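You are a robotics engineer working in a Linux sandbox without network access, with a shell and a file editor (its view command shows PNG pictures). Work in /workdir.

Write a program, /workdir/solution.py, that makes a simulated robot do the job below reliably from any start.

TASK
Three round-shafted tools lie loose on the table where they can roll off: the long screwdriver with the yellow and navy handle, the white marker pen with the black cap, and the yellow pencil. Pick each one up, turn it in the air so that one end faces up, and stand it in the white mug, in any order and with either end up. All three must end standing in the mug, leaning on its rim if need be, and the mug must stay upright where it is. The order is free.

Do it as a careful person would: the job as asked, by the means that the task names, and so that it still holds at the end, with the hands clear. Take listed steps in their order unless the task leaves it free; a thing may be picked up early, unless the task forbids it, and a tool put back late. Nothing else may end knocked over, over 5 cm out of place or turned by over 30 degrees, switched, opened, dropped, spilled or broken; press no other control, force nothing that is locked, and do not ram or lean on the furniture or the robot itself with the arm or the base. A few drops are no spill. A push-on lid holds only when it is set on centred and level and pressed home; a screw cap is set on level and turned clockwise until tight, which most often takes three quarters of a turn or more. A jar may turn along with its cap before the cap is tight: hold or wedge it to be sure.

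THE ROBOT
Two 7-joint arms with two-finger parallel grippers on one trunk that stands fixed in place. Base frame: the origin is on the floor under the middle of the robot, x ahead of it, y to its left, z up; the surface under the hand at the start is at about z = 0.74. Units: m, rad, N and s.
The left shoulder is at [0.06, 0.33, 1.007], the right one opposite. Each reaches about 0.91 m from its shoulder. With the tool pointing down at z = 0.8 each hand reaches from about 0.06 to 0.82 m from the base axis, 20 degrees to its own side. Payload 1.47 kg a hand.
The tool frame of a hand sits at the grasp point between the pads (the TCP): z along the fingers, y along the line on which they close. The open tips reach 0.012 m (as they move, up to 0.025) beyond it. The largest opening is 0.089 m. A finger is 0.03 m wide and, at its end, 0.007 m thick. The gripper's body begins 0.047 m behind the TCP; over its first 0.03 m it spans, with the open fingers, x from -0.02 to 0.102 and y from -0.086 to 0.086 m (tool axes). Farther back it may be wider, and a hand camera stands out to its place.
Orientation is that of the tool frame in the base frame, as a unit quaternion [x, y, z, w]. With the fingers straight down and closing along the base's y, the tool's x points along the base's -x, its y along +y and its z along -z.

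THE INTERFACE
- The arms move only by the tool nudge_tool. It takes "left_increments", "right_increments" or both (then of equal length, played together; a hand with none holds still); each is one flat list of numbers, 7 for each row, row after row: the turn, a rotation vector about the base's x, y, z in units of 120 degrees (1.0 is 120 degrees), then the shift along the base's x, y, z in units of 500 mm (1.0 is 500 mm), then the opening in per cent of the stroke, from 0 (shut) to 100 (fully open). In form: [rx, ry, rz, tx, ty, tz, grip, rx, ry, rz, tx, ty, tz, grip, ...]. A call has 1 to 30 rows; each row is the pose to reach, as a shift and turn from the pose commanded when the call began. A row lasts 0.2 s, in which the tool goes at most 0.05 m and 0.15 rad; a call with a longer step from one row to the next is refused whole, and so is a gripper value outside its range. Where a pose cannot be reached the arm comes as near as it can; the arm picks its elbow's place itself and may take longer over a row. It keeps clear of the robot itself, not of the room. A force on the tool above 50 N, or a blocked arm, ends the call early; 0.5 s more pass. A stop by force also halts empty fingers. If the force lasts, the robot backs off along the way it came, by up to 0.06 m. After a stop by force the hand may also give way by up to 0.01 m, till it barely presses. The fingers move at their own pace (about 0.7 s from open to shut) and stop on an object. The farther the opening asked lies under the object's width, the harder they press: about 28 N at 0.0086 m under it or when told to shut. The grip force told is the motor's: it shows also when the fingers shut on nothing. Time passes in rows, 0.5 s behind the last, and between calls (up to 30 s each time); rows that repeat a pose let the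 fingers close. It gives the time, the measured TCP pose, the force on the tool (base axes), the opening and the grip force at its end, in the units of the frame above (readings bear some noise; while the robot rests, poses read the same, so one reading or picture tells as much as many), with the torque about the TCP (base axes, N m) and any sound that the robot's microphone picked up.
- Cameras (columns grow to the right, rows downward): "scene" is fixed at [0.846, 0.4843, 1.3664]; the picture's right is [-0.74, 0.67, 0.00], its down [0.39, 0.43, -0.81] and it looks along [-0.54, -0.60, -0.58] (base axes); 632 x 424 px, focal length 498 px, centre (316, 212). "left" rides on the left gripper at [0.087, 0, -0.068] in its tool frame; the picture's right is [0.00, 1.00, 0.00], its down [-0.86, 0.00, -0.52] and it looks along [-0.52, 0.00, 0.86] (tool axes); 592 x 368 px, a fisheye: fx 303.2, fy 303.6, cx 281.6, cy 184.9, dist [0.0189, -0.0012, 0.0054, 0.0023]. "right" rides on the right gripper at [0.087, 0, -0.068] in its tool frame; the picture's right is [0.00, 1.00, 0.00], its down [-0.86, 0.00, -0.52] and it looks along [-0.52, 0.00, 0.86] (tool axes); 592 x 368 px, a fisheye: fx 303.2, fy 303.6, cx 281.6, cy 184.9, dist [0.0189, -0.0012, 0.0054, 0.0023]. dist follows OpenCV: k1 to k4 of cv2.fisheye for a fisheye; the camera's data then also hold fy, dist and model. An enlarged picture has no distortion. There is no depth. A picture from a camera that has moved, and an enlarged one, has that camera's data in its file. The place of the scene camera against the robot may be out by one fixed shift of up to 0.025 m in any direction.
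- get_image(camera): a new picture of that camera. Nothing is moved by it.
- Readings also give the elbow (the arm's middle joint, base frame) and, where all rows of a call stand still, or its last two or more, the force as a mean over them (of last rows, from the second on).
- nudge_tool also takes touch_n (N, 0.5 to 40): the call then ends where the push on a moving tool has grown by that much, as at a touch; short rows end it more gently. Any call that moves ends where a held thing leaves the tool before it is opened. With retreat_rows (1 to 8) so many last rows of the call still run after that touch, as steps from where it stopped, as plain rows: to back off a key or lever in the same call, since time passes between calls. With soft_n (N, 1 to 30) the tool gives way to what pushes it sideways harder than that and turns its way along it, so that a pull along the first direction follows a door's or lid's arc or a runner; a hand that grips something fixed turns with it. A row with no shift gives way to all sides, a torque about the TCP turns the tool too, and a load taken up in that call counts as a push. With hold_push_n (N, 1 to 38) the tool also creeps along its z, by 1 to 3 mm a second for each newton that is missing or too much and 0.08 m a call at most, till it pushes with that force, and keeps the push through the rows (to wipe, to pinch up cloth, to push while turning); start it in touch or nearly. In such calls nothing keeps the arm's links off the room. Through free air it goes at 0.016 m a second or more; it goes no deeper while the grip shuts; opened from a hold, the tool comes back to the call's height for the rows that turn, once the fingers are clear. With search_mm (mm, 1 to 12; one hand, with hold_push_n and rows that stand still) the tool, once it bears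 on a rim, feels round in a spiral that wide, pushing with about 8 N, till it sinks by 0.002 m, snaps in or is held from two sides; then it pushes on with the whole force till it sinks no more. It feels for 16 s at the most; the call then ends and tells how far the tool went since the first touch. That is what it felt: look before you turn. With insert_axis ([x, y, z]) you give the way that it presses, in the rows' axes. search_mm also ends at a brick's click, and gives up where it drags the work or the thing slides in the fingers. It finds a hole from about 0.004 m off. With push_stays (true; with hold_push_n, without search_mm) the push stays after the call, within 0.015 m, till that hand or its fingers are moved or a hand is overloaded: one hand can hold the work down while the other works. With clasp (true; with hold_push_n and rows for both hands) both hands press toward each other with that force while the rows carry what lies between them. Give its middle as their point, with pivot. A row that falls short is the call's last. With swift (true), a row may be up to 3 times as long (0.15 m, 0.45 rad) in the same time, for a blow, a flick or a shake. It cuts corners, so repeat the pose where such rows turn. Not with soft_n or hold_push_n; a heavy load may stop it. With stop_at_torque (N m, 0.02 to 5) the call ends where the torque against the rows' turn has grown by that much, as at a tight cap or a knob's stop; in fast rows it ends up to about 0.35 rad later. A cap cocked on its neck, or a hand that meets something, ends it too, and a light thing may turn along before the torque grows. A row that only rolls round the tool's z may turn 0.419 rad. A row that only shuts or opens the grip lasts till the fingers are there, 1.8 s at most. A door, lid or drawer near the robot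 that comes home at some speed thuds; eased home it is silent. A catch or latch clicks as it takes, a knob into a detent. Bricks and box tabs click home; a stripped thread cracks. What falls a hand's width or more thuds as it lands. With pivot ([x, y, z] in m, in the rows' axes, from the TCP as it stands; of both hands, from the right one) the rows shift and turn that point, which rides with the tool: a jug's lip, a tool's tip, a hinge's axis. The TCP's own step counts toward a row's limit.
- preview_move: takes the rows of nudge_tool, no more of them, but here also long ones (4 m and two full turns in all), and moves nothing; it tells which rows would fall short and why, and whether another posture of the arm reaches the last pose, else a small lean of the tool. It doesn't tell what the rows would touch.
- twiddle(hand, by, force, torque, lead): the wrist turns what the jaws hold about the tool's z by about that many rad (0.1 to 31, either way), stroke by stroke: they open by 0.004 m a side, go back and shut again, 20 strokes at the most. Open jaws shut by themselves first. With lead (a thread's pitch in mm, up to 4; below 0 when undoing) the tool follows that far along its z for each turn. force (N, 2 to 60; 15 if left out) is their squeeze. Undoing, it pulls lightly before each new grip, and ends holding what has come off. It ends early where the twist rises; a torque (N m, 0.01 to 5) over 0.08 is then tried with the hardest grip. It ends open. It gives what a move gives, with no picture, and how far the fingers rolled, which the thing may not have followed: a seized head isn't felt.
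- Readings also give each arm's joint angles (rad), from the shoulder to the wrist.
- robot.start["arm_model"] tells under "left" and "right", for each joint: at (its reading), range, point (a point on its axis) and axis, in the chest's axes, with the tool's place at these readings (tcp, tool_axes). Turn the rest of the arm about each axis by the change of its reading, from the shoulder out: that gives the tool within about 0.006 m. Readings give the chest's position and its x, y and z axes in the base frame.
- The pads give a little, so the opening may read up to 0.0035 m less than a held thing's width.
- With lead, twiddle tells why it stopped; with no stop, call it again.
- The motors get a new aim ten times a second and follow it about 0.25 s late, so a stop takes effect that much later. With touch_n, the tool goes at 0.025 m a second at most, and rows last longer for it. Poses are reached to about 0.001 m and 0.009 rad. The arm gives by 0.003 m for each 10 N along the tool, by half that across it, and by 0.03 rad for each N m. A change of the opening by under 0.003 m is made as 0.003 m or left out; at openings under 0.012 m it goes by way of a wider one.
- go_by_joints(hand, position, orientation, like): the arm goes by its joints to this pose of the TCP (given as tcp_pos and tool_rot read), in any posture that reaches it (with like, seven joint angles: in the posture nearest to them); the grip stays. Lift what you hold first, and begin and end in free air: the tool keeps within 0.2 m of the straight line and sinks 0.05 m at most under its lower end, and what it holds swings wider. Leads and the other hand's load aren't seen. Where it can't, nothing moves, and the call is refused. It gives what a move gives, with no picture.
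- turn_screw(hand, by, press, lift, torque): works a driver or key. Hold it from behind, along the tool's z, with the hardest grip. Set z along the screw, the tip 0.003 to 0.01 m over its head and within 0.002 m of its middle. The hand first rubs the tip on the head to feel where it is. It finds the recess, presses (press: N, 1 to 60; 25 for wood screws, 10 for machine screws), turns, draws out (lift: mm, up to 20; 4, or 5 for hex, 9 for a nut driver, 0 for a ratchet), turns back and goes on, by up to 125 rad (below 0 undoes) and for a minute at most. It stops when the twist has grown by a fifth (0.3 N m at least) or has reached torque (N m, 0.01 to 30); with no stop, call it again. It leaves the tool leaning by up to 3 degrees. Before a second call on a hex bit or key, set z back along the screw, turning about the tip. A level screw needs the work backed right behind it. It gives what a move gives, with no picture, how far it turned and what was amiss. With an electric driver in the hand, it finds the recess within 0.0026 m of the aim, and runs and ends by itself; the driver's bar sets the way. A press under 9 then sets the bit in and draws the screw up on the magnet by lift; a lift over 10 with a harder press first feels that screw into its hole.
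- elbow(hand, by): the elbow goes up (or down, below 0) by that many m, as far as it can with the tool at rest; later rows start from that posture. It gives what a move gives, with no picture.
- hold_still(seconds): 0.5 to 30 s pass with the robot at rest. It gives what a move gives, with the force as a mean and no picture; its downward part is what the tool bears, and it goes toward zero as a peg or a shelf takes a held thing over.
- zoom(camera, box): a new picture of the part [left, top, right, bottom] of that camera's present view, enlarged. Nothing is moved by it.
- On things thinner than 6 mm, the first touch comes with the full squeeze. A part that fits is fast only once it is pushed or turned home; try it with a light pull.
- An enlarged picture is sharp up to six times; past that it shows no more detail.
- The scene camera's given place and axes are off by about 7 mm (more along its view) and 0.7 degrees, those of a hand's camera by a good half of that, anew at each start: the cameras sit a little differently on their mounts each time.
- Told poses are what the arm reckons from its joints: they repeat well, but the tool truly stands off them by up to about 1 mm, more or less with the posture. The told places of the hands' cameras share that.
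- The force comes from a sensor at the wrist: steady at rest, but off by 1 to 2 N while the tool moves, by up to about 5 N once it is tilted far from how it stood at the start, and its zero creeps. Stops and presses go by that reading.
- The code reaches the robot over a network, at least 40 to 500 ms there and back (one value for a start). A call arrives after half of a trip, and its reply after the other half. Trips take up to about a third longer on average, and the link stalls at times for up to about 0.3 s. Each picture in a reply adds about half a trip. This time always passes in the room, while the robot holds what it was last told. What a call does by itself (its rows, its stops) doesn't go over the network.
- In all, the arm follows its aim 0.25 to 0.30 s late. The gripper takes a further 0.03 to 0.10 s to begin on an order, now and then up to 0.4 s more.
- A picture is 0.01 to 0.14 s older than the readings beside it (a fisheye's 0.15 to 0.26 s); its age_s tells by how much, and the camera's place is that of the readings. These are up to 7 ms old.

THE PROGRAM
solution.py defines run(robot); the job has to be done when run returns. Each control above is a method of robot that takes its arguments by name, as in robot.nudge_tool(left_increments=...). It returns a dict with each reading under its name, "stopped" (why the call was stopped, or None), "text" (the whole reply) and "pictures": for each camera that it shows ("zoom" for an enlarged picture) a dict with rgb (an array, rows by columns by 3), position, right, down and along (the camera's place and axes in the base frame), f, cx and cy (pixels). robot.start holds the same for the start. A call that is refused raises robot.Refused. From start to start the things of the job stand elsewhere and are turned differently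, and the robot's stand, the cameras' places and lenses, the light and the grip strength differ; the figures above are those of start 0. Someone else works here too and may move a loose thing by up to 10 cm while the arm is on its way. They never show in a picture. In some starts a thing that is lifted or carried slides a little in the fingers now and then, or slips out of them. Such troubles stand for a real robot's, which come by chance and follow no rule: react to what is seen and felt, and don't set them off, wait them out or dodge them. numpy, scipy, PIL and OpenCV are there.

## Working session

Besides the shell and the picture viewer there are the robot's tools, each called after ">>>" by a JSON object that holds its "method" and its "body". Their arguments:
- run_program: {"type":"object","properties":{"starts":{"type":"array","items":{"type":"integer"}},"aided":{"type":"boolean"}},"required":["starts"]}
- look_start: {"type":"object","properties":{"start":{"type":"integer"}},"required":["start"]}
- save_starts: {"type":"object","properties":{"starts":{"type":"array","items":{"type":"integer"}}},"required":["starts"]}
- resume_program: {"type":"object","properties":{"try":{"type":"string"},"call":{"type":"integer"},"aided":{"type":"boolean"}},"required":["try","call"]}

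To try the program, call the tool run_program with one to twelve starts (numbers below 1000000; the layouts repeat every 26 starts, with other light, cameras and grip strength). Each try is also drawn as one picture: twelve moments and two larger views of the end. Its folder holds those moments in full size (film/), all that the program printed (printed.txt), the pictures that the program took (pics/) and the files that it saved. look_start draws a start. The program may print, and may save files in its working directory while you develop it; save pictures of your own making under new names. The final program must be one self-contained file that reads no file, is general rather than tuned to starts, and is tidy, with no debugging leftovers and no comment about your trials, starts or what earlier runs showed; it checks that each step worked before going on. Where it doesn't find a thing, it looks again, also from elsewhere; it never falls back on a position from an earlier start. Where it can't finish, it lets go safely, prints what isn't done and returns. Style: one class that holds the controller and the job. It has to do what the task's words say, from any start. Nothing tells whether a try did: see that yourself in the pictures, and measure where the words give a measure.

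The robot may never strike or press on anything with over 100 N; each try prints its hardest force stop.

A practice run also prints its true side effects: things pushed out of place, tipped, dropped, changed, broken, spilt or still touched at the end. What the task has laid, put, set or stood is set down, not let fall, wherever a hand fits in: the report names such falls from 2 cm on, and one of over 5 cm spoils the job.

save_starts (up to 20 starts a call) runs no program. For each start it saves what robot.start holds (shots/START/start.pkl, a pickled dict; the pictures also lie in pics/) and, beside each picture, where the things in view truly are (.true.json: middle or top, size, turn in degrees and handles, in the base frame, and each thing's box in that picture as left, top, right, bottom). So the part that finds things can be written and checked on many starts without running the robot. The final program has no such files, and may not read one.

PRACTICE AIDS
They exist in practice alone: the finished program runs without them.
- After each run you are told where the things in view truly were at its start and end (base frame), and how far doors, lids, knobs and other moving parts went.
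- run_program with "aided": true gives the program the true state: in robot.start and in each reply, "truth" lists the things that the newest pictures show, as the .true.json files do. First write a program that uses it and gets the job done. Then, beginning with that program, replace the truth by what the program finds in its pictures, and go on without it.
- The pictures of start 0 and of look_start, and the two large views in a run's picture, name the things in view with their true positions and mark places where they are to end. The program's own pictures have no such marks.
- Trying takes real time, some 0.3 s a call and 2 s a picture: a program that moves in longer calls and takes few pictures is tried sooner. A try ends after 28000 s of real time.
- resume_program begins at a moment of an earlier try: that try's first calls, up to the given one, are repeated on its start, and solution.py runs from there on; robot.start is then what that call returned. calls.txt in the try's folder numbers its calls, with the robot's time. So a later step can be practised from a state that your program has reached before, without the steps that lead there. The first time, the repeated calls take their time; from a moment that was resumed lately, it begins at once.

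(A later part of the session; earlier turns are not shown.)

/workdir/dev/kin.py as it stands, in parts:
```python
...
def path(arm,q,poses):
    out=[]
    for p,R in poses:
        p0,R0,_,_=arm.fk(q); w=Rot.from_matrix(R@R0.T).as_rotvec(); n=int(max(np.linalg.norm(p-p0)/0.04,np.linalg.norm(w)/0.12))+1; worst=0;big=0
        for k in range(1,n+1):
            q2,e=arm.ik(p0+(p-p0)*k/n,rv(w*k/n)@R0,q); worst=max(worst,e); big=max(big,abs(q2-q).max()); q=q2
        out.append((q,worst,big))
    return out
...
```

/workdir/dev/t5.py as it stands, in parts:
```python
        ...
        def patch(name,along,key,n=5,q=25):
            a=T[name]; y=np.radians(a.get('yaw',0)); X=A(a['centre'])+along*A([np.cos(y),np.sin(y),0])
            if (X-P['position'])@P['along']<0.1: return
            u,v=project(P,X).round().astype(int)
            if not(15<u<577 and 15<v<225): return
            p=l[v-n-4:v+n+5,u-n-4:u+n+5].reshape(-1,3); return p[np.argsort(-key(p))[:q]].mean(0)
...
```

```bash
mkdir -p /workdir/src; cd /workdir; cat > src/a_head.py <<'E'
"""Stands a screwdriver, a marker pen and a pencil in a mug.

Both hand cameras survey the bench and are calibrated on its cloth. The arm nearer the mug picks
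each tool up by its upper part, turns it upright and sets it on the mug's floor, while the other
hand's camera measures the tool in the fingers, the mug and what stands in it. A tool that can't
be taken like that where it lies is first laid on a free spot. Units are m, rad and N.
"""
from collections import namedtuple
from itertools import combinations, product
from types import SimpleNamespace

import cv2
import numpy as np
from scipy.optimize import least_squares
from scipy.spatial.transform import Rotation

UP = np.array([0.0, 0.0, 1.0])
SIDE = {"left": 1, "right": -1}
OTHER = {"left": "right", "right": "left"}

# Colour maps that are made of every picture.
YELLOW, HANDLE, WHITE, DARK, PINK, LIGHT = range(6)

# A tool is a row of cylinders, measured from its foot: the end that goes into the mug.
Part = namedtuple("Part", "start end radius colour")
# balance: centre of mass; grip, lean: station and hand pitch for standing it up;
# seat: its place at the mug's wall, as an angle from the side opposite the hand.
Tool = namedtuple("Tool", "name parts balance grip lean seat")
# Where a tool is: its foot and the unit vector along it.
Place = namedtuple("Place", "foot axis")
# How a tool sits in the fingers: the station that crosses the hand's z axis, the angle from the
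# hand's x axis back towards the wrist, and how far beyond the TCP that crossing lies.
Hold = namedtuple("Hold", "station angle depth")

# The screwdriver goes in first, as it needs the most room, and handle down, lest it tip the mug.
TOOLS = (
    Tool("screwdriver", (Part(0, 0.090, 0.0148, HANDLE), Part(0.090, 0.116, 0.0108, HANDLE),
                         Part(0.116, 0.264, 0.003, DARK)), 0.078, 0.140, 0.28, 0.0),
    Tool("marker pen", (Part(0, 0.007, 0.008, DARK), Part(0.007, 0.084, 0.009, WHITE),
                        Part(0.084, 0.135, 0.009, DARK)), 0.070, 0.116, 0.35, 2.3),
    Tool("pencil", (Part(0, 0.014, 0.0025, None), Part(0.014, 0.149, 0.0038, YELLOW),
                    Part(0.149, 0.162, 0.0038, None), Part(0.162, 0.172, 0.0035, PINK)),
         0.088, 0.148, 0.06, -2.1),
)
MUG_HEIGHT, MUG_FLOOR, MUG_OUTER, MUG_INNER = 0.095, 0.007, 0.039, 0.035

# The hand: full opening, and how far its finger tips reach beyond the TCP at some openings.
STROKE = 0.089
TIP_REACH = ((0.0, 0.008, 0.022, 0.040, 0.062, 0.089), (0.0243, 0.025, 0.025, 0.0243, 0.0205, 0.012))
# The arm: place of the wrist joint behind the TCP and off its axis, and its reach from the shoulder.
WRIST_BACK, WRIST_ASIDE, ARM_REACH = 0.247, 0.076, 0.64

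# The part of the bench that is mapped, the maps' cell sizes and the heights that they tell apart.
BENCH_LOW, BENCH_HIGH = np.array([0.2, -0.75]), np.array([1.05, 0.6])
FINE, COARSE = 0.0016, 0.004
LEVELS = (0.0, 0.012, 0.024, 0.036, 0.05, 0.065, 0.09, 0.13, 0.18, 0.25)
CLUTTER = 0.065


def unit(vector):
    return vector / (np.linalg.norm(vector, axis=-1, keepdims=True) + 1e-12)


def ramp(value, low, high):
    return np.clip((value - low) / (high - low), 0, 1)


def wrap(angle):
    return (angle + np.pi) % (2 * np.pi) - np.pi


def bearing(vector):
    return np.arctan2(vector[..., 1], vector[..., 0])


def direction(yaw, pitch=0.0):
    yaw, pitch = np.broadcast_arrays(yaw, pitch)
    return np.stack([np.cos(yaw) * np.cos(pitch), np.sin(yaw) * np.cos(pitch), np.sin(pitch)], -1)


def along(place, stations):
    """The points at these stations of one place or of a batch of places."""
    return place.foot[..., None, :] + np.asarray(stations)[:, None] * place.axis[..., None, :]


def length_of(tool):
    return tool.parts[-1].end


def radius_at(tool, stations, margin=0.0):
    """The tool's largest radius within the margin of each station."""
    stations = np.asarray(stations)
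    return np.max([part.radius * ((stations >= part.start - margin) & (stations <= part.end + margin))
                   for part in tool.parts], axis=0)


def beads(tool, spacing=0.008):
    """Stations and radii of a chain of balls that stands for the tool."""
    stations = np.linspace(0, length_of(tool), int(length_of(tool) / spacing) + 1)
    return stations, radius_at(tool, stations, spacing / 2)


def hand_boxes(opening):
    """Lower and upper corners, in tool axes, of the boxes that make up a hand; fingers first."""
    tip, half = np.interp(opening, *TIP_REACH), opening / 2
    boxes = []
    for thickness, start, end in ((0.008, 0.0, 0.025), (0.015, 0.025, 0.048), (0.036, 0.048, 0.1)):
        for low, high in ((half, half + thickness), (-half - thickness, -half)):
            boxes.append(((-0.015, low, tip - end), (0.015, high, tip - start)))
    boxes.append(((-0.02, -half, -0.08), (0.02, half, -0.047)))
    boxes.append(((0.02, -0.025, -0.11), (0.102, 0.025, -0.047)))
    boxes.append(((-0.04, -0.062, -0.17), (0.04, 0.062, -0.075)))
    boxes.append(((-0.05, -0.05, -0.29), (0.05, 0.05, -0.17)))
    return np.array(boxes)


def box_points(boxes):
    """The corners and the middles of the edges and faces of these boxes."""
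    shares = np.array(list(product((0, 0.5, 1), repeat=3)))
    return boxes[:, :1] + shares * (boxes[:, 1:] - boxes[:, :1])


def bench_grid(cell, height):
    xs, ys = (np.arange(low, high, cell) for low, high in zip(BENCH_LOW, BENCH_HIGH))
    return np.stack(np.broadcast_arrays(xs[:, None], ys, height), -1).astype(np.float32)


def read_map(chart, points):
    """A coarse bench map's values under these points; beyond its border, the border's."""
    cells = np.clip(np.rint((points[..., :2] - BENCH_LOW) / COARSE), 0, np.array(chart.shape) - 1)
    return chart[cells[..., 0].astype(int), cells[..., 1].astype(int)]


def project(view, points):
    """Pixels of base-frame points in a fisheye view."""
    x, y, z = np.moveaxis((points - view.position).astype(np.float32) @ view.axes.astype(np.float32), -1, 0)
    off_axis = np.sqrt(x * x + y * y) + 1e-9
    angle = np.arctan2(off_axis, z)
    k1, k2, k3, k4 = view.dist
    square = angle * angle
    scale = angle * (1 + square * (k1 + square * (k2 + square * (k3 + square * k4)))) / off_axis
    return np.stack([view.cx + view.fx * x * scale, view.cy + view.fy * y * scale], -1).astype(np.float32)


def sample(view, image, points, outside=np.nan):
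    """An image's values at a two-dimensional array of base-frame points."""
    pixels = project(view, points)
    values = cv2.remap(image, pixels, None, cv2.INTER_LINEAR, borderMode=cv2.BORDER_REPLICATE)
    values[((pixels < 0) | (pixels > np.array(image.shape[1::-1]) - 1)).any(-1)] = outside
    return values


def probes_of(tool):
    """Pairs of points that straddle the outlines of a tool's coloured parts.

    Columns: station and offset of the inner point, the same of the outer point, offset towards
    the camera, which way a free end faces, colour and weight.
    """
    rows = []
    for index, part in enumerate(tool.parts):
        if part.colour is None:
            continue
        size = min(part.end - part.start, 0.09)
        stations = np.linspace(part.start, part.end, 2 * int(size / 0.012) + 3)[1::2]
        steps = ((0.0013, 0.0017), (0.6 * part.radius, 0.005))
        for station, sign, (inward, outward) in product(stations, (1, -1), steps):
            rows.append((station, sign * (part.radius - inward), station, sign * (part.radius + outward),
                         0, 0, part.colour, size / len(stations) / 4))
        for end, sign in ((part.start, -1), (part.end, 1)):
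            free = not 0 <= index + sign < len(tool.parts)
            if free or tool.parts[index + sign].colour != part.colour:
                for step, turn in product((0.0018, 0.005), (-0.4, 0.4)):
                    offset, towards = part.radius * np.sin(turn), part.radius * np.cos(turn)
                    rows.append((end - sign * step, offset, end + sign * step, offset, towards,
                                 sign * free, part.colour, min(size, 0.016) / 4))
    rows = np.array(rows)
    rows[:, 7] /= rows[:, 7].sum()
    return rows
E
cat > src/c_see.py <<'E'

    # ---- Pictures ----

    def raw_view(self, hand, picture):
        """A picture as logarithms of its colours against the cloth's, with the camera as told."""
        colours = np.log(cv2.GaussianBlur(picture["rgb"].astype(np.float32), (0, 0), 0.6) + 4)
        smooth = cv2.GaussianBlur(colours, (0, 0), 1.5)
        lit = smooth[smooth[..., 1] > np.log(45)]
        blueness = lit[:, 2] - lit[:, 0]
        if hand not in self.tint:
            tint = np.percentile(blueness, 85)
            for _ in range(3):
                tint = np.median(blueness[abs(blueness - tint) < 0.08])
            self.tint[hand] = tint
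        cloth = np.median(lit[np.argsort(abs(blueness - self.tint[hand]))[:len(lit) // 6]], axis=0)
        red, green, blue = np.moveaxis(smooth - cloth, -1, 0)
        bare = (abs(red - blue) < 0.13) & (abs(green - (red + blue) / 2) < 0.08) & (abs(green + 0.2) < 0.7)
        bare &= cv2.morphologyEx(green, cv2.MORPH_GRADIENT, np.ones((3, 3))) < 0.16
        bare = cv2.morphologyEx(bare.astype(np.uint8), cv2.MORPH_OPEN, np.ones((5, 5)))
        _, labels, stats, _ = cv2.connectedComponentsWithStats(bare)
        bare = bare * (stats[labels, cv2.CC_STAT_AREA] > 1500)
        tcp, turn = self.measured(hand)
        return SimpleNamespace(
            hand=hand, tcp=tcp, turn=turn, opening=self.opening(hand), colours=colours - cloth,
            bare=bare.astype(np.float32), position=np.array(picture["position"]),
            axes=np.array([picture[name] for name in ("right", "down", "along")]).T,
            fx=picture["f"], fy=picture["fy"], cx=picture["cx"], cy=picture["cy"],
            dist=[float(k) for k in picture["dist"]])

    def develop(self, view):
        """Corrects a raw view's camera and adds colour maps, blank where the fingers hide the scene."""
        shift, twist = self.mount[view.hand]
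        view.position = view.position + view.turn @ shift
        view.axes = Rotation.from_rotvec(view.turn @ twist).as_matrix() @ view.axes
        red, green, blue = np.moveaxis(view.colours, -1, 0)
        warm = red - blue
        orange = ramp(warm, 0.9, 1.6) * ramp(red - green, 0.15, 0.23) * ramp(red, -1.2, -0.8)
        navy = ramp((red + blue) / 2 - green, 0.05, 0.15) * ramp(green, -0.3, -0.6)
        view.maps = np.dstack([
            ramp(warm, 0.35, 0.9) * ramp(red, -0.7, -0.2),
            np.maximum(orange, navy * cv2.dilate(orange, np.ones((17, 17)))),
            ramp(green, -0.1, 0.5) * ramp(warm, 0.6, 0.35),
            ramp(green, -0.15, -1.1),
            ramp(red - green, 0.2, 0.4) * ramp(green - blue, 0.6, 0.3) * ramp(red, -0.5, -0.1),
            np.clip(green, -0.3, 1.2)]).astype(np.float32)
        fingers = np.zeros(warm.shape, np.uint8)
        for pixels in project(view, view.tcp + box_points(hand_boxes(view.opening)[:6]) @ view.turn.T):
            cv2.fillConvexPoly(fingers, cv2.convexHull(pixels.astype(np.int32)), 1)
        view.maps[cv2.dilate(fingers, np.ones((11, 11))) > 0] = np.nan
        return view

    def cloth_matches(self, views):
        """Rows of (view, view, point, point): where two views put the same patch of the cloth."""
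        grid, half, slack = bench_grid(FINE, self.table), 22, 15
        textures, usable = [], []
        for view in views:
            mask = sample(view, view.bare, grid, 0)
            mask *= np.linalg.norm(grid - view.position, axis=-1) < 1.7 * (view.position[2] - self.table)
            grey = sample(view, view.colours.mean(-1), grid, 0) * mask
            sharp, soft = (cv2.GaussianBlur(grey, (0, 0), blur) / (cv2.GaussianBlur(mask, (0, 0), blur) + 1e-6)
                           for blur in (1.2, 5))
            textures.append(np.clip((sharp - soft) * mask, -0.03, 0.03))
            usable.append(cv2.blur(mask, (2 * half + 1,) * 2) > 0.88)
        wide = half + slack
        cells = list(product(*(range(wide, size - wide, half) for size in grid.shape[:2])))
        matches = []
        for (first, second), (row, column) in product(combinations(range(len(views)), 2), cells):
            if not (usable[first][row, column] and usable[second][row, column]):
                continue
            patch = textures[first][row - half:row + half + 1, column - half:column + half + 1]
            area = textures[second][row - wide:row + wide + 1, column - wide:column + wide + 1]
            fit = cv2.matchTemplate(area, patch, cv2.TM_CCOEFF_NORMED)
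            i, j = np.unravel_index(fit.argmax(), fit.shape)
            if fit[i, j] > 0.45 and 0 < min(i, j) and max(i, j) < 2 * slack:
                peak = [(a - c) / (2 * (a - 2 * b + c) - 1e-9)
                        for a, b, c in (fit[i - 1:i + 2, j], fit[i, j - 1:j + 2])]
                shift = FINE * np.array([i - slack + peak[0], j - slack + peak[1], 0])
                matches.append((first, second, grid[row, column], grid[row, column] + shift))
        return matches

    def calibrate(self, views):
        """Fits the cameras' mounts and the table's height so that raw views agree on the cloth."""
        matches = self.cloth_matches(views)
        if len(matches) < 20:
            return
        first, second, first_points, second_points = (np.array(column) for column in zip(*matches))
        positions, turns = np.array([v.position for v in views]), np.array([v.turn for v in views])
        cameras = np.array([list(SIDE).index(view.hand) for view in views])
        spread = np.array(([0.004] * 3 + [0.008] * 3) * 2 + [0.02])

        def landing(errors, index, points):
            shift, twist = np.einsum("nij,nkj->kni", turns[index], errors[:12].reshape(2, 2, 3)[cameras[index]])
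            origin, ray = positions[index] + shift, points - positions[index]
            ray = ray + np.cross(twist, ray)
            return (origin + ray * (self.table + errors[12] - origin[:, 2:]) / ray[:, 2:])[:, :2]

        def misfit(errors):
            apart = landing(errors, first, first_points) - landing(errors, second, second_points)
            return np.concatenate([apart.ravel() / 0.001, errors / spread])

        errors = np.zeros(13)
        for loss in ("soft_l1", "cauchy"):
            errors = least_squares(misfit, errors, loss=loss, x_scale=spread).x
        self.mount = dict(zip(SIDE, errors[:12].reshape(2, 2, 3)))
        self.table += errors[12]

    def map_heights(self, views):
        """Updates the map of how high things may be: whatever is seen against bare cloth is air."""
        fresh = np.full(self.heights.shape, LEVELS[-1])
        for level in LEVELS[-2::-1]:
            grid = bench_grid(COARSE, self.table + level)
            for view in views:
                fresh[sample(view, view.bare, grid, 0) > 0.5] = level
        watchers = sum(np.isfinite(sample(view, view.maps[..., LIGHT], grid)) for view in views)
        self.heights = np.where((watchers > 1) & (self.heights == 0), fresh, np.minimum(self.heights, fresh))

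    # ---- Finding things ----

    def optimise(self, merit, seeds, spread, rounds=9, brood=300):
        """The best row of parameters, and its merit, from a random search round the best seeds."""
        pool, spread = np.asarray(seeds, float), np.asarray(spread, float)
        for _ in range(rounds):
            values = np.concatenate([merit(pool[i:i + 1000]) for i in range(0, len(pool), 1000)])
            best = pool[np.argsort(-values)[:20]]
            parents = best[(len(best) * self.random.random(brood) ** 2).astype(int)]
            pool = np.vstack([best, parents + spread * self.random.normal(size=parents.shape)])
            spread = 0.68 * spread
        return best[0], values.max()

    def scatter(self, middle, spread, count):
        """The middle row of parameters and others spread evenly round it."""
        offsets = self.random.uniform(-1, 1, (count, len(middle))) * spread
        return np.vstack([middle, middle + offsets])

    def behind_mug(self, view, points):
        """Which points inside or over the mug its wall hides from a view."""
        rim = self.mug + MUG_HEIGHT * UP
        share = (rim[2] - points[..., 2:]) / (view.position[2] - points[..., 2:])
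        crossing = points + share * (view.position - points) - rim
        return (share[..., 0] > 0) & (np.hypot(crossing[..., 0], crossing[..., 1]) > MUG_INNER)

    def likeness(self, tool, places, views, in_mug=False):
        """How well the tool's outline shows at each place, 0 to 1, in the two views that show it best."""
        probes = self.probes[tool.name]
        towards, facing, colour, weight = probes[:, 4:].T
        scores = []
        for view in views:
            sight = view.position - places.foot
            across = unit(np.cross(places.axis, sight))
            near = np.cross(across, places.axis)
            sight_along = (sight * places.axis).sum(-1)[:, None] - probes[:, 0]
            surface = np.where(facing * sight_along > 0, -towards, towards)[..., None] * near[:, None]
            inner, outer = (along(places, probes[:, k]) + probes[:, k + 1, None] * across[:, None] + surface
                            for k in (0, 2))
            contrast = (sample(view, view.maps, inner) - sample(view, view.maps, outer))[
                :, np.arange(len(probes)), colour.astype(int)]
            if in_mug:
                contrast[self.behind_mug(view, inner)] = 0
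            scores.append(np.nan_to_num(contrast) @ weight)
        return np.sort(scores, axis=0)[-2:].mean(0)

    def blob_seeds(self, tool, view):
        """Rows of (middle, yaw, pitch) that would explain slim blobs of the tool's colours in a view."""
        grid = bench_grid(FINE, self.table)
        flat = np.nan_to_num(sample(view, view.maps, grid))
        seeds = []
        for part in tool.parts:
            size = part.end - part.start
            if size < 0.04 or part.colour == DARK and part.radius < 0.005:
                continue
            disc = cv2.getStructuringElement(cv2.MORPH_ELLIPSE, (int(3 * part.radius / FINE) + 5,) * 2)
            slim = cv2.morphologyEx(flat[..., part.colour], cv2.MORPH_TOPHAT, disc) > 0.4
            _, labels, stats, _ = cv2.connectedComponentsWithStats(slim.astype(np.uint8))
            for label in np.flatnonzero(stats[:, cv2.CC_STAT_AREA] * FINE ** 2 > 0.3 * size * part.radius)[1:]:
                points = grid[labels == label].astype(float)
                variances, axes = np.linalg.eigh(np.cov(points[:, :2].T))
                width, extent = np.sqrt(12 * abs(variances))
                if not (0.25 * size < extent < 2.2 * size and width < 4 * part.radius + 0.008):
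                    continue
                ray = points.mean(0) - view.position
                for lift, turn, slide in product(np.arange(0, 0.07, 0.008), (0, np.pi), (-0.5, 0, 0.5)):
                    point = view.position + ray * (1 + (lift + part.radius) / ray[2])
                    yaw = bearing(axes[:, 1]) + turn
                    offset = (length_of(tool) - part.start - part.end) / 2 + slide * (size - extent)
                    seeds.append([*(point + offset * direction(yaw)), yaw, 0])
        return seeds

    def fit_lying(self, tool, views, seeds, spread):
        """The place and likeness of a loose tool, searched round rows of (middle, yaw, pitch)."""
        def places(rows):
            axis = direction(rows[..., 3], rows[..., 4])
            return Place(rows[..., :3] - axis * length_of(tool) / 2, axis)

        row, score = self.optimise(lambda rows: self.likeness(tool, places(rows), views), seeds, spread)
        return places(row), score

    def refit_lying(self, tool, views, place, reach):
        """The same round a known place, whose height and pitch are kept."""
        middle = np.r_[place.foot + place.axis * length_of(tool) / 2, bearing(place.axis), np.arcsin(place.axis[2])]
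        spread = np.array([reach, reach, 0, 8 * reach, 0])
        return self.fit_lying(tool, views, self.scatter(middle, spread, 1000), spread / 4)

    def find_lying(self, tool, views):
        """Where a loose tool lies according to these views, or None."""
        seeds = [seed for view in views for seed in self.blob_seeds(tool, view)]
        if not seeds:
            return None
        place, score = self.fit_lying(tool, views, seeds, [0.004, 0.004, 0.004, 0.04, 0.08])
        resting = self.table + radius_at(tool, tool.balance)
        flat = Place(np.r_[place.foot[:2], resting], direction(bearing(place.axis)))
        flat, flat_score = self.refit_lying(tool, views, flat, 0.006)
        if flat_score > 0.9 * score:
            place, score = flat, flat_score
        return place if score > 0.3 else None

    def find_mug(self, views):
        """The middle of the upright mug's foot, found by its bright rim, or None."""
        ring = direction(np.linspace(0, 2 * np.pi, 48, endpoint=False))
        radii = (MUG_OUTER + MUG_INNER) / 2 + np.array([0, -0.0045, 0.0045])
        offsets = (radii[:, None, None] * ring).reshape(-1, 3)

        def merit(rims):
            scores = []
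            for view in views:
                rim, inside, outside = np.split(sample(view, view.maps[..., LIGHT], rims[:, None] + offsets), 3, 1)
                ridge = np.minimum(rim - inside, rim - outside) + 0.25 * (2 * rim - inside - outside)
                scores.append(np.nan_to_num(np.tanh(ridge / 0.4)).mean(1))
            return np.sort(scores, axis=0)[-2:].mean(0)

        kernel = np.zeros((61, 61), np.float32)
        np.add.at(kernel, tuple(np.rint(30 + offsets[:, :2].T / FINE).astype(int)), 1)
        grid, seeds = bench_grid(FINE, self.table + MUG_HEIGHT), []
        kernel *= np.where(abs(np.hypot(*(np.indices(kernel.shape) - 30)) * FINE - radii[0]) < 0.002, 2, -1)
        for view in views:
            light = np.nan_to_num(sample(view, view.maps[..., LIGHT], grid))
            response = cv2.filter2D(np.clip(light - cv2.blur(light, (7, 7)), -0.1, 0.1), -1, kernel)
            seeds.extend(grid.reshape(-1, 3)[np.argpartition(-response.ravel(), 60)[:60]])
        rim, score = self.optimise(merit, seeds, [0.002, 0.002, 0], rounds=6)
        return rim - MUG_HEIGHT * UP if score > 0.2 else None
E
cat > dev/p1.py <<'E'
import sys,time,pickle; sys.path.insert(0,'/workdir/dev')
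src=open('/workdir/src/a_head.py').read()+'''
class Job:
    def __init__(self):
        self.tint={}; self.mount={h:np.zeros((2,3)) for h in SIDE}; self.table=0.74; self.random=np.random.default_rng(0)
        self.probes={t.name:probes_of(t) for t in TOOLS}; self.heights=np.full(bench_grid(COARSE,0).shape[:2],LEVELS[-1])
    def measured(self,h): return self.cur
    def opening(self,h): return 0.089
'''+open('/workdir/src/c_see.py').read()
exec(src)
np.set_printoptions(precision=1,suppress=True,linewidth=170)
NM={'screwdriver':'navy-striped screwdriver'}
def true_place(tool,T):
    t=T[NM.get(tool.name,tool.name)]; a=direction(np.radians(t['yaw']))*(-1 if tool.name=='pencil' else 1)
    return Place(np.array(t['centre'])-a*length_of(tool)/2,a)
def load(s):
    D=pickle.load(open(f'/workdir/runs/007_start{s}/survey.pkl','rb')); j=Job(); V=[]
    for h,P,pose in D['V']: j.cur=pose; V.append(j.raw_view(h,P))
    j.calibrate(V); V=[j.develop(v) for v in V]; j.map_heights(V); return j,V,D['T']
if __name__=='__main__':
  for s in [int(a) for a in sys.argv[1:]] or (0,1,3,5,6,9,11,13,14,18,21,23):
    t0=time.time(); j,V,T=load(s); t1=time.time()
    sc=[]; o=j.optimise
    def opt(*a,**k):
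        r=o(*a,**k); sc.append(round(float(r[1]),2)); return r
    j.optimise=opt
    m=j.find_mug(V); tm=np.array(T['mug']['centre'])-0.019*direction(np.radians(T['mug']['yaw'])); tm[2]=0.74
    out=f'{s} mug {None if m is None else (m-tm)*1000} {sc}'
    for tool in TOOLS:
        sc.clear(); p=j.find_lying(tool,V); tp=true_place(tool,T)
        if p is None: out+=f' | NONE {sc}'; continue
        e=(p.foot-tp.foot+(p.axis-tp.axis)*length_of(tool)/2)*1000
        out+=f' | {np.array([e@tp.axis,e@np.cross(UP,tp.axis),e[2]])} {np.degrees(wrap(bearing(p.axis)-bearing(tp.axis))):.1f} {sc}'
    print(out,'t %.1f %.1f'%(t1-t0,time.time()-t1))
E
python3 dev/p1.py
```

```text
0 mug [-0.2 -0.7 -0.4] [0.85] | [-2.8 -2.1 -0.6] -2.8 [0.43, 0.4] | [ 2.7 -0.1 -0.4] -0.9 [0.66, 0.66] | [ 0.3 -1.8 -0.6] -0.2 [0.84, 0.84] t 1.5 4.6
1 mug [-0.9 -0.6  0.4] [0.8] | [-1.8 -1.5  0.2] -2.1 [0.43, 0.4] | [2.6 1.7 0.4] -0.2 [0.67, 0.66] | [ 1.4 -0.2  0.2] 0.1 [0.92, 0.9] t 1.5 4.5
3 mug [1.1 0.2 0.1] [0.89] | [-0.9  1.6 -0.1] -0.2 [0.43, 0.4] | [0.8 2.7 0.1] -0.3 [0.72, 0.71] | [-2.7  0.4 -0.1] -0.4 [0.82, 0.82] t 1.5 4.6
5 mug [ 1.2  0.1 -1.3] [0.86] | [ 0.8 -4.5 -1.5] -2.9 [0.43, 0.41] | [ 0.4  0.4 -1.3] -0.6 [0.67, 0.67] | [-2.3 -0.4 -1.5] -0.6 [0.67, 0.67] t 1.3 4.3
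6 mug [ 1.5  0.7 -1.1] [0.85] | [ 0.6  0.7 -1.3] -0.6 [0.49, 0.45] | [ 2.6  0.6 -1.1] -0.4 [0.69, 0.68] | [-1.8  0.5 -1.3] 0.6 [0.73, 0.72] t 1.2 4.1
9 mug [-0.3  0.1 -0.2] [0.84] | [ 3.4 -2.1 -0.4] -2.9 [0.41, 0.39] | [ 1.   2.2 -0.2] -0.5 [0.7, 0.69] | [-1.3  0.6 -0.4] -0.6 [0.9, 0.9] t 1.2 4.3
11 mug [-1.  -1.2  0.5] [0.82] | [ 0.  -2.5  0.3] -1.6 [0.44, 0.44] | [1.  0.5 0.5] -0.4 [0.72, 0.71] | [-3.7 -1.   0.3] -0.1 [0.66, 0.65] t 1.3 4.1
13 mug [-1.4 -0.5 -1.9] [0.85] | [ 1.2 -4.  -2.1] -3.2 [0.43, 0.4] | [ 2.1 -0.1 -1.9] -0.7 [0.63, 0.63] | [-1.1  1.5 -2.1] 0.2 [0.71, 0.7] t 1.2 4.0
14 mug [-1.5  0.7 -1.7] [0.88] | [-0.3 -1.7 -1.9] -1.2 [0.39, 0.37] | [ 2.2 -0.2 -1.7] -0.4 [0.64, 0.63] | [-0.7  1.3 -1.9] -0.2 [0.84, 0.84] t 1.2 4.1
18 mug [-2.9  4.1  0.6] [0.72] | [-0.9  2.   0.4] -0.7 [0.45, 0.43] | [2.9 3.  0.6] -0.2 [0.7, 0.69] | [ 1.9 -1.2  0.4] 0.3 [0.67, 0.62] t 1.3 4.1
21 mug [-0.6  0.7 -0.9] [0.62] | [-0.4 -0.  -1.1] 0.1 [0.42, 0.42] | [ 2.8  0.3 -0.9] -0.2 [0.71, 0.69] | [ 1.  -0.6 -1.1] -0.3 [0.83, 0.83] t 1.3 4.1
23 mug [-2.8  0.6 -1.3] [0.67] | [-0.9 -3.4 -1.5] -1.8 [0.42, 0.39] | [ 2.1  1.2 -1.3] -0.0 [0.7, 0.69] | [-1.1 -2.  -1.5] 0.0 [0.79, 0.78] t 1.2 4.2
```

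```bash
cd /workdir; cat > dev/p2.py <<'E'
from p1 import *
rows=[]
for s in (5,13):
    j,V,T=load(s); tool=TOOLS[0]; tp=true_place(tool,T); p=j.find_lying(tool,V)
    ss=np.arange(-0.02,0.285,0.0006); ts=np.arange(-0.03,0.03,0.0006); n=np.cross(UP,tp.axis)
    G=tp.foot+ss[None,:,None]*tp.axis+ts[:,None,None]*n
    for k in (0,5,7):
        v=V[k]; c=sample(v,v.colours,G,0); m=np.nan_to_num(sample(v,v.maps,G))
        im=np.clip(np.exp(c)*[110,118,140],0,255)[...,::-1].astype(np.uint8).copy()
        q=along(p,[0,0.264])-tp.foot; cv2.line(im,*[(int((a@tp.axis+0.02)/0.0006),int((a@n+0.03)/0.0006)) for a in q],(0,0,255))
        rows.append(np.hstack([im]+[np.dstack([m[...,i]*255]*3).astype(np.uint8) for i in (HANDLE,DARK)]))
cv2.imwrite('dev/o.png',np.vstack(rows))
H=cv2.applyColorMap((np.sqrt(j.heights/0.25)*255).astype(np.uint8),cv2.COLORMAP_JET); cv2.imwrite('dev/o2.png',cv2.resize(H,None,fx=3,fy=3,interpolation=cv2.INTER_NEAREST))
E
PYTHONPATH=dev python3 dev/p2.py
```

```text
Traceback (most recent call last):
  File "/workdir/dev/p2.py", line 1, in <module>
    from p1 import *
  File "/workdir/dev/p1.py", line 10, in <module>
    exec(src)
    ~~~~^^^^^
  File "<string>", line 12, in <module>
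ModuleNotFoundError: No module named 'cv2'
```

View /workdir/dev/o.png

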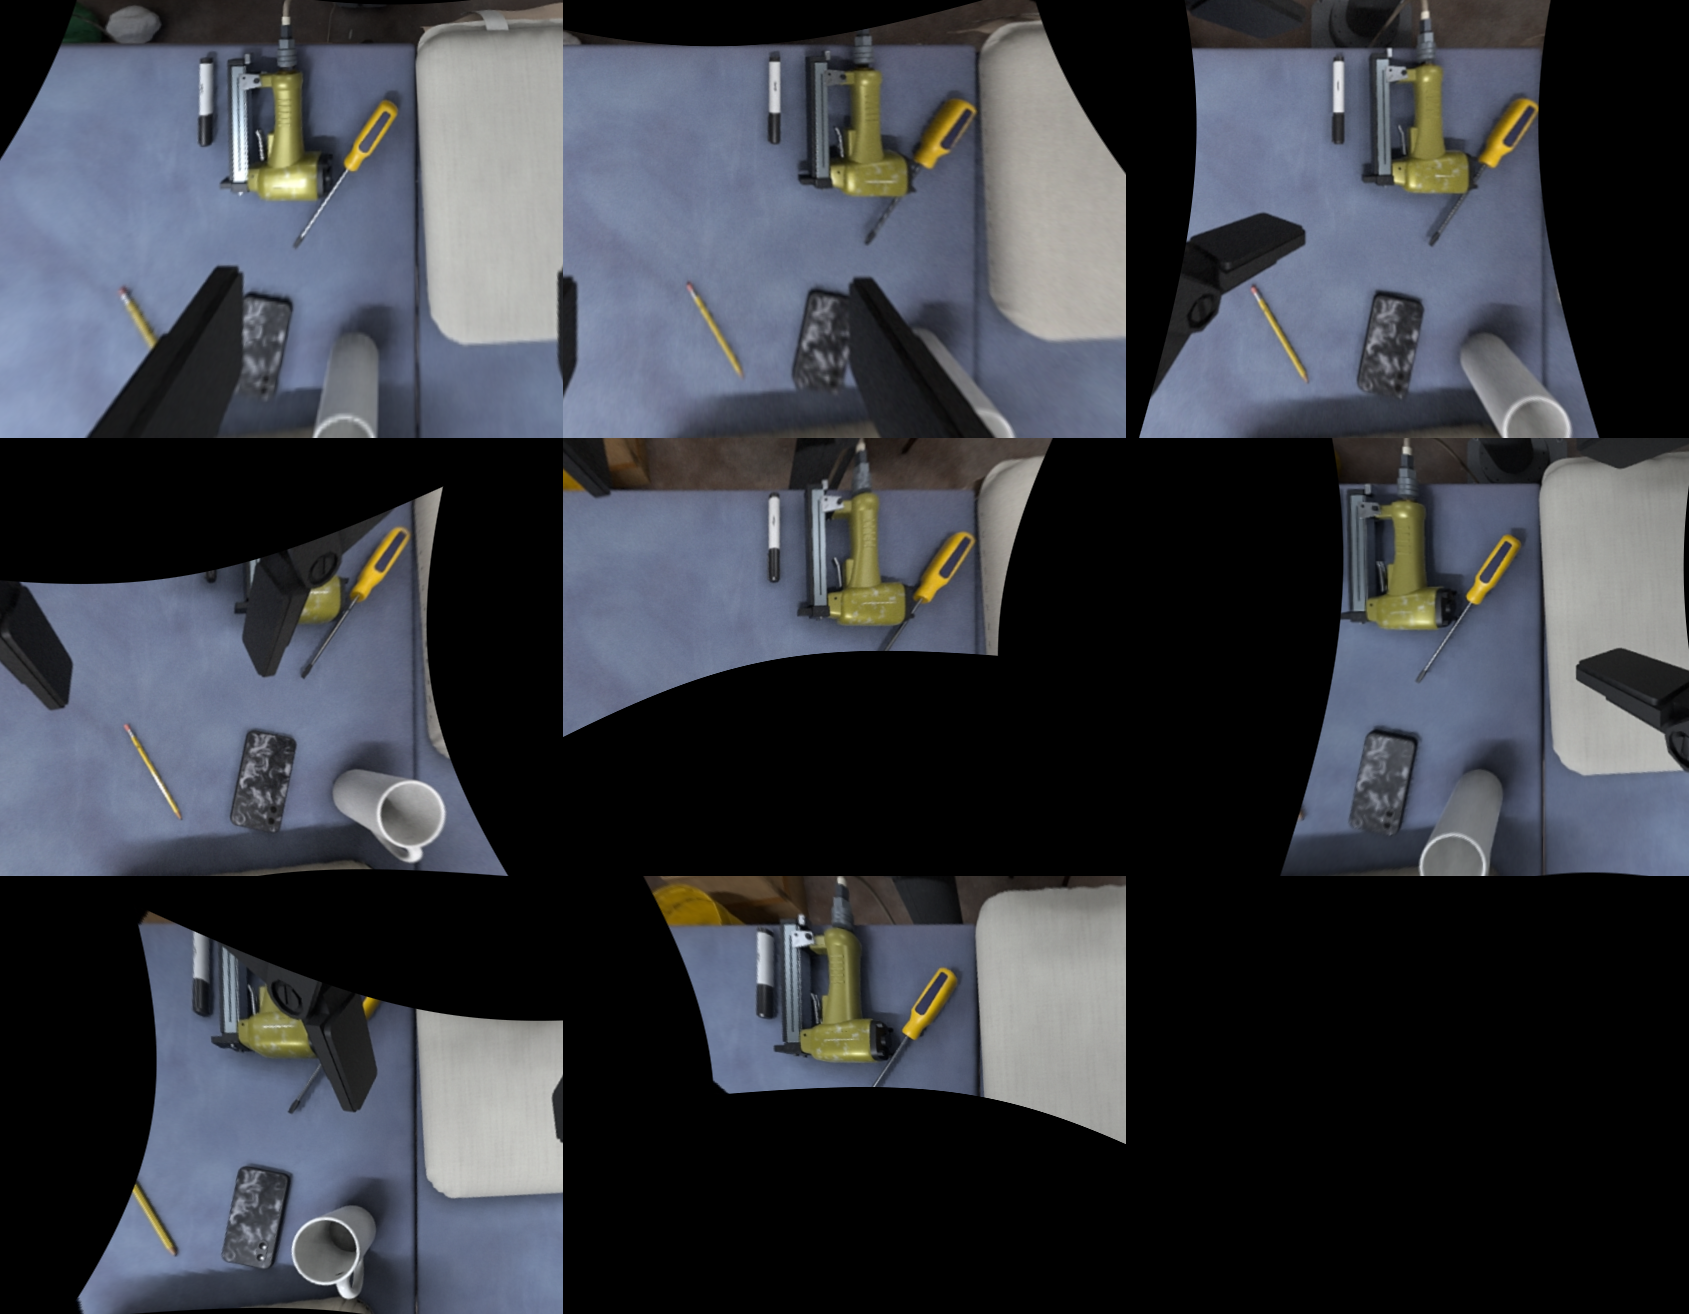

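View /workdir/dev/o2.png

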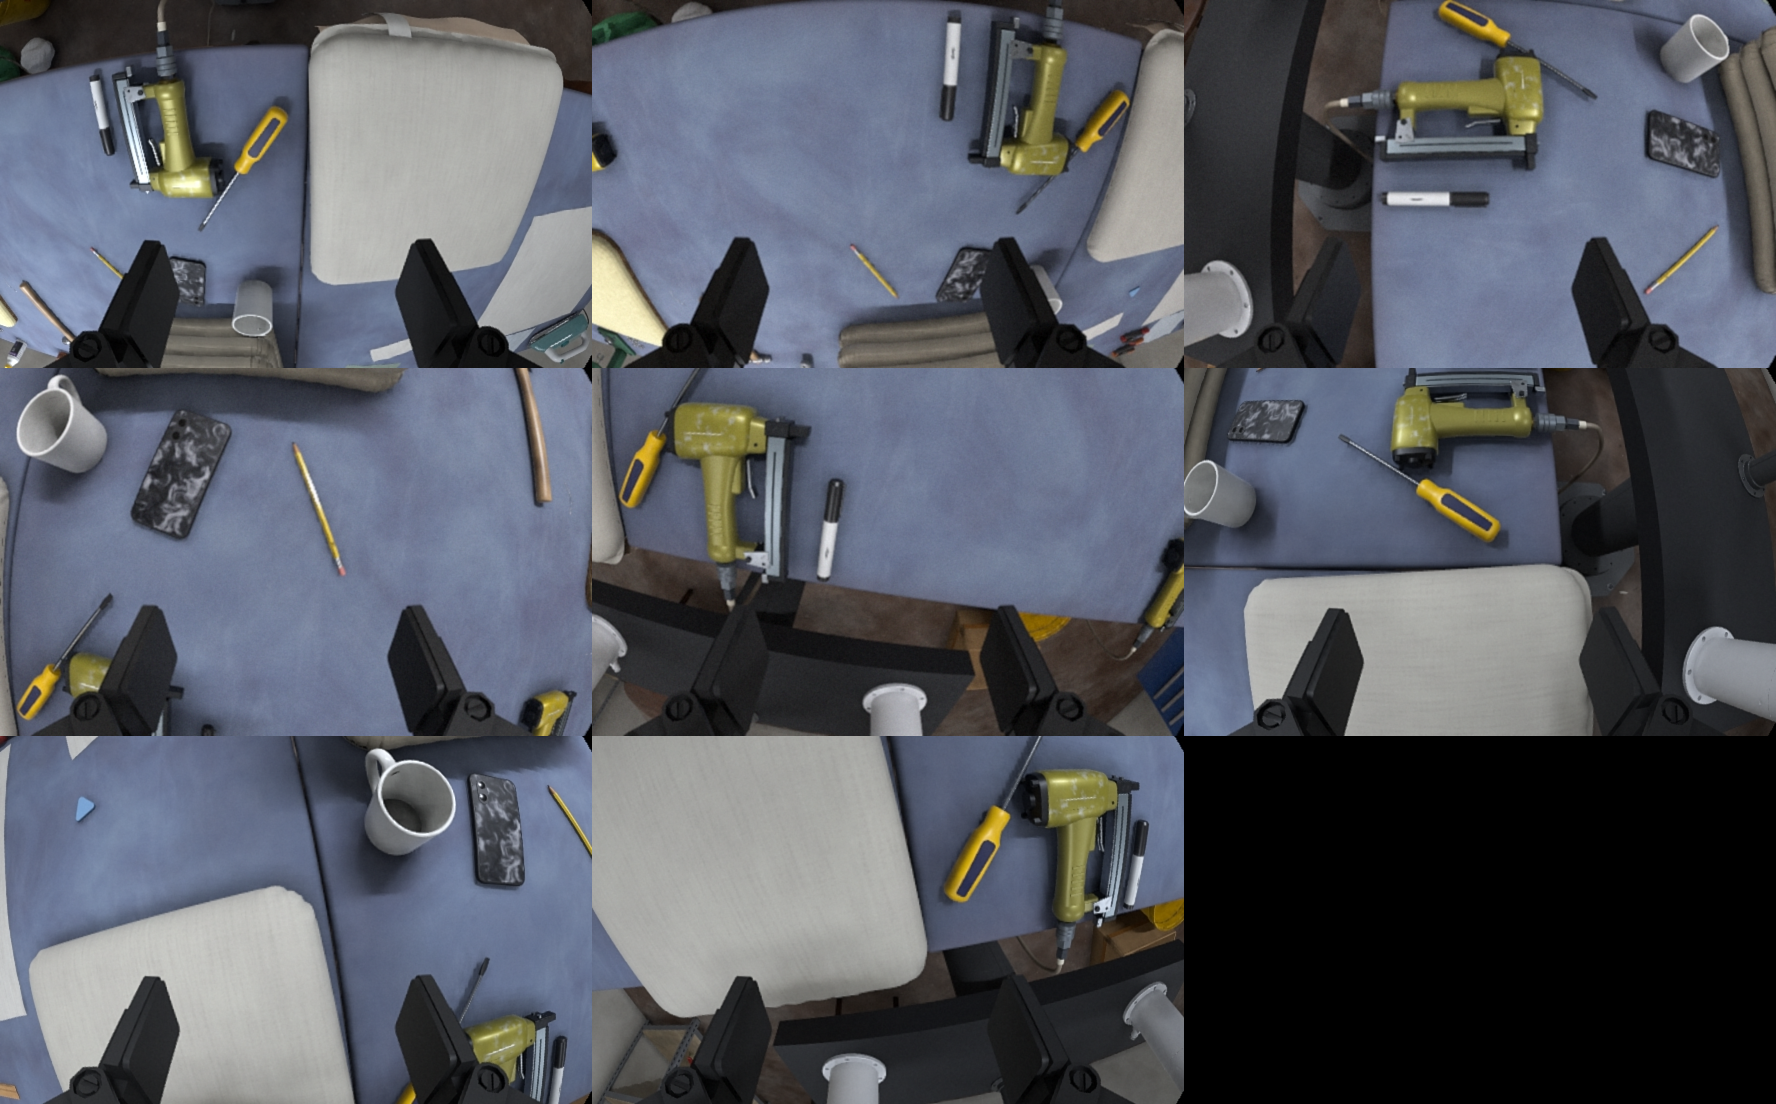

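```bash
cd /workdir; python3 dev/p2.py && python3 -c "
import cv2,numpy as np
a=cv2.imread('dev/o.png');b=cv2.imread('dev/o2.png');print(a.shape,b.shape)
a=cv2.resize(a,(1014,int(a.shape[0]*1014/a.shape[1])),interpolation=cv2.INTER_AREA); cv2.imwrite('dev/o.png',np.vstack([a,b[:,:1014]]))"
```

```text
(600, 1527, 3) (639, 1014, 3)
```

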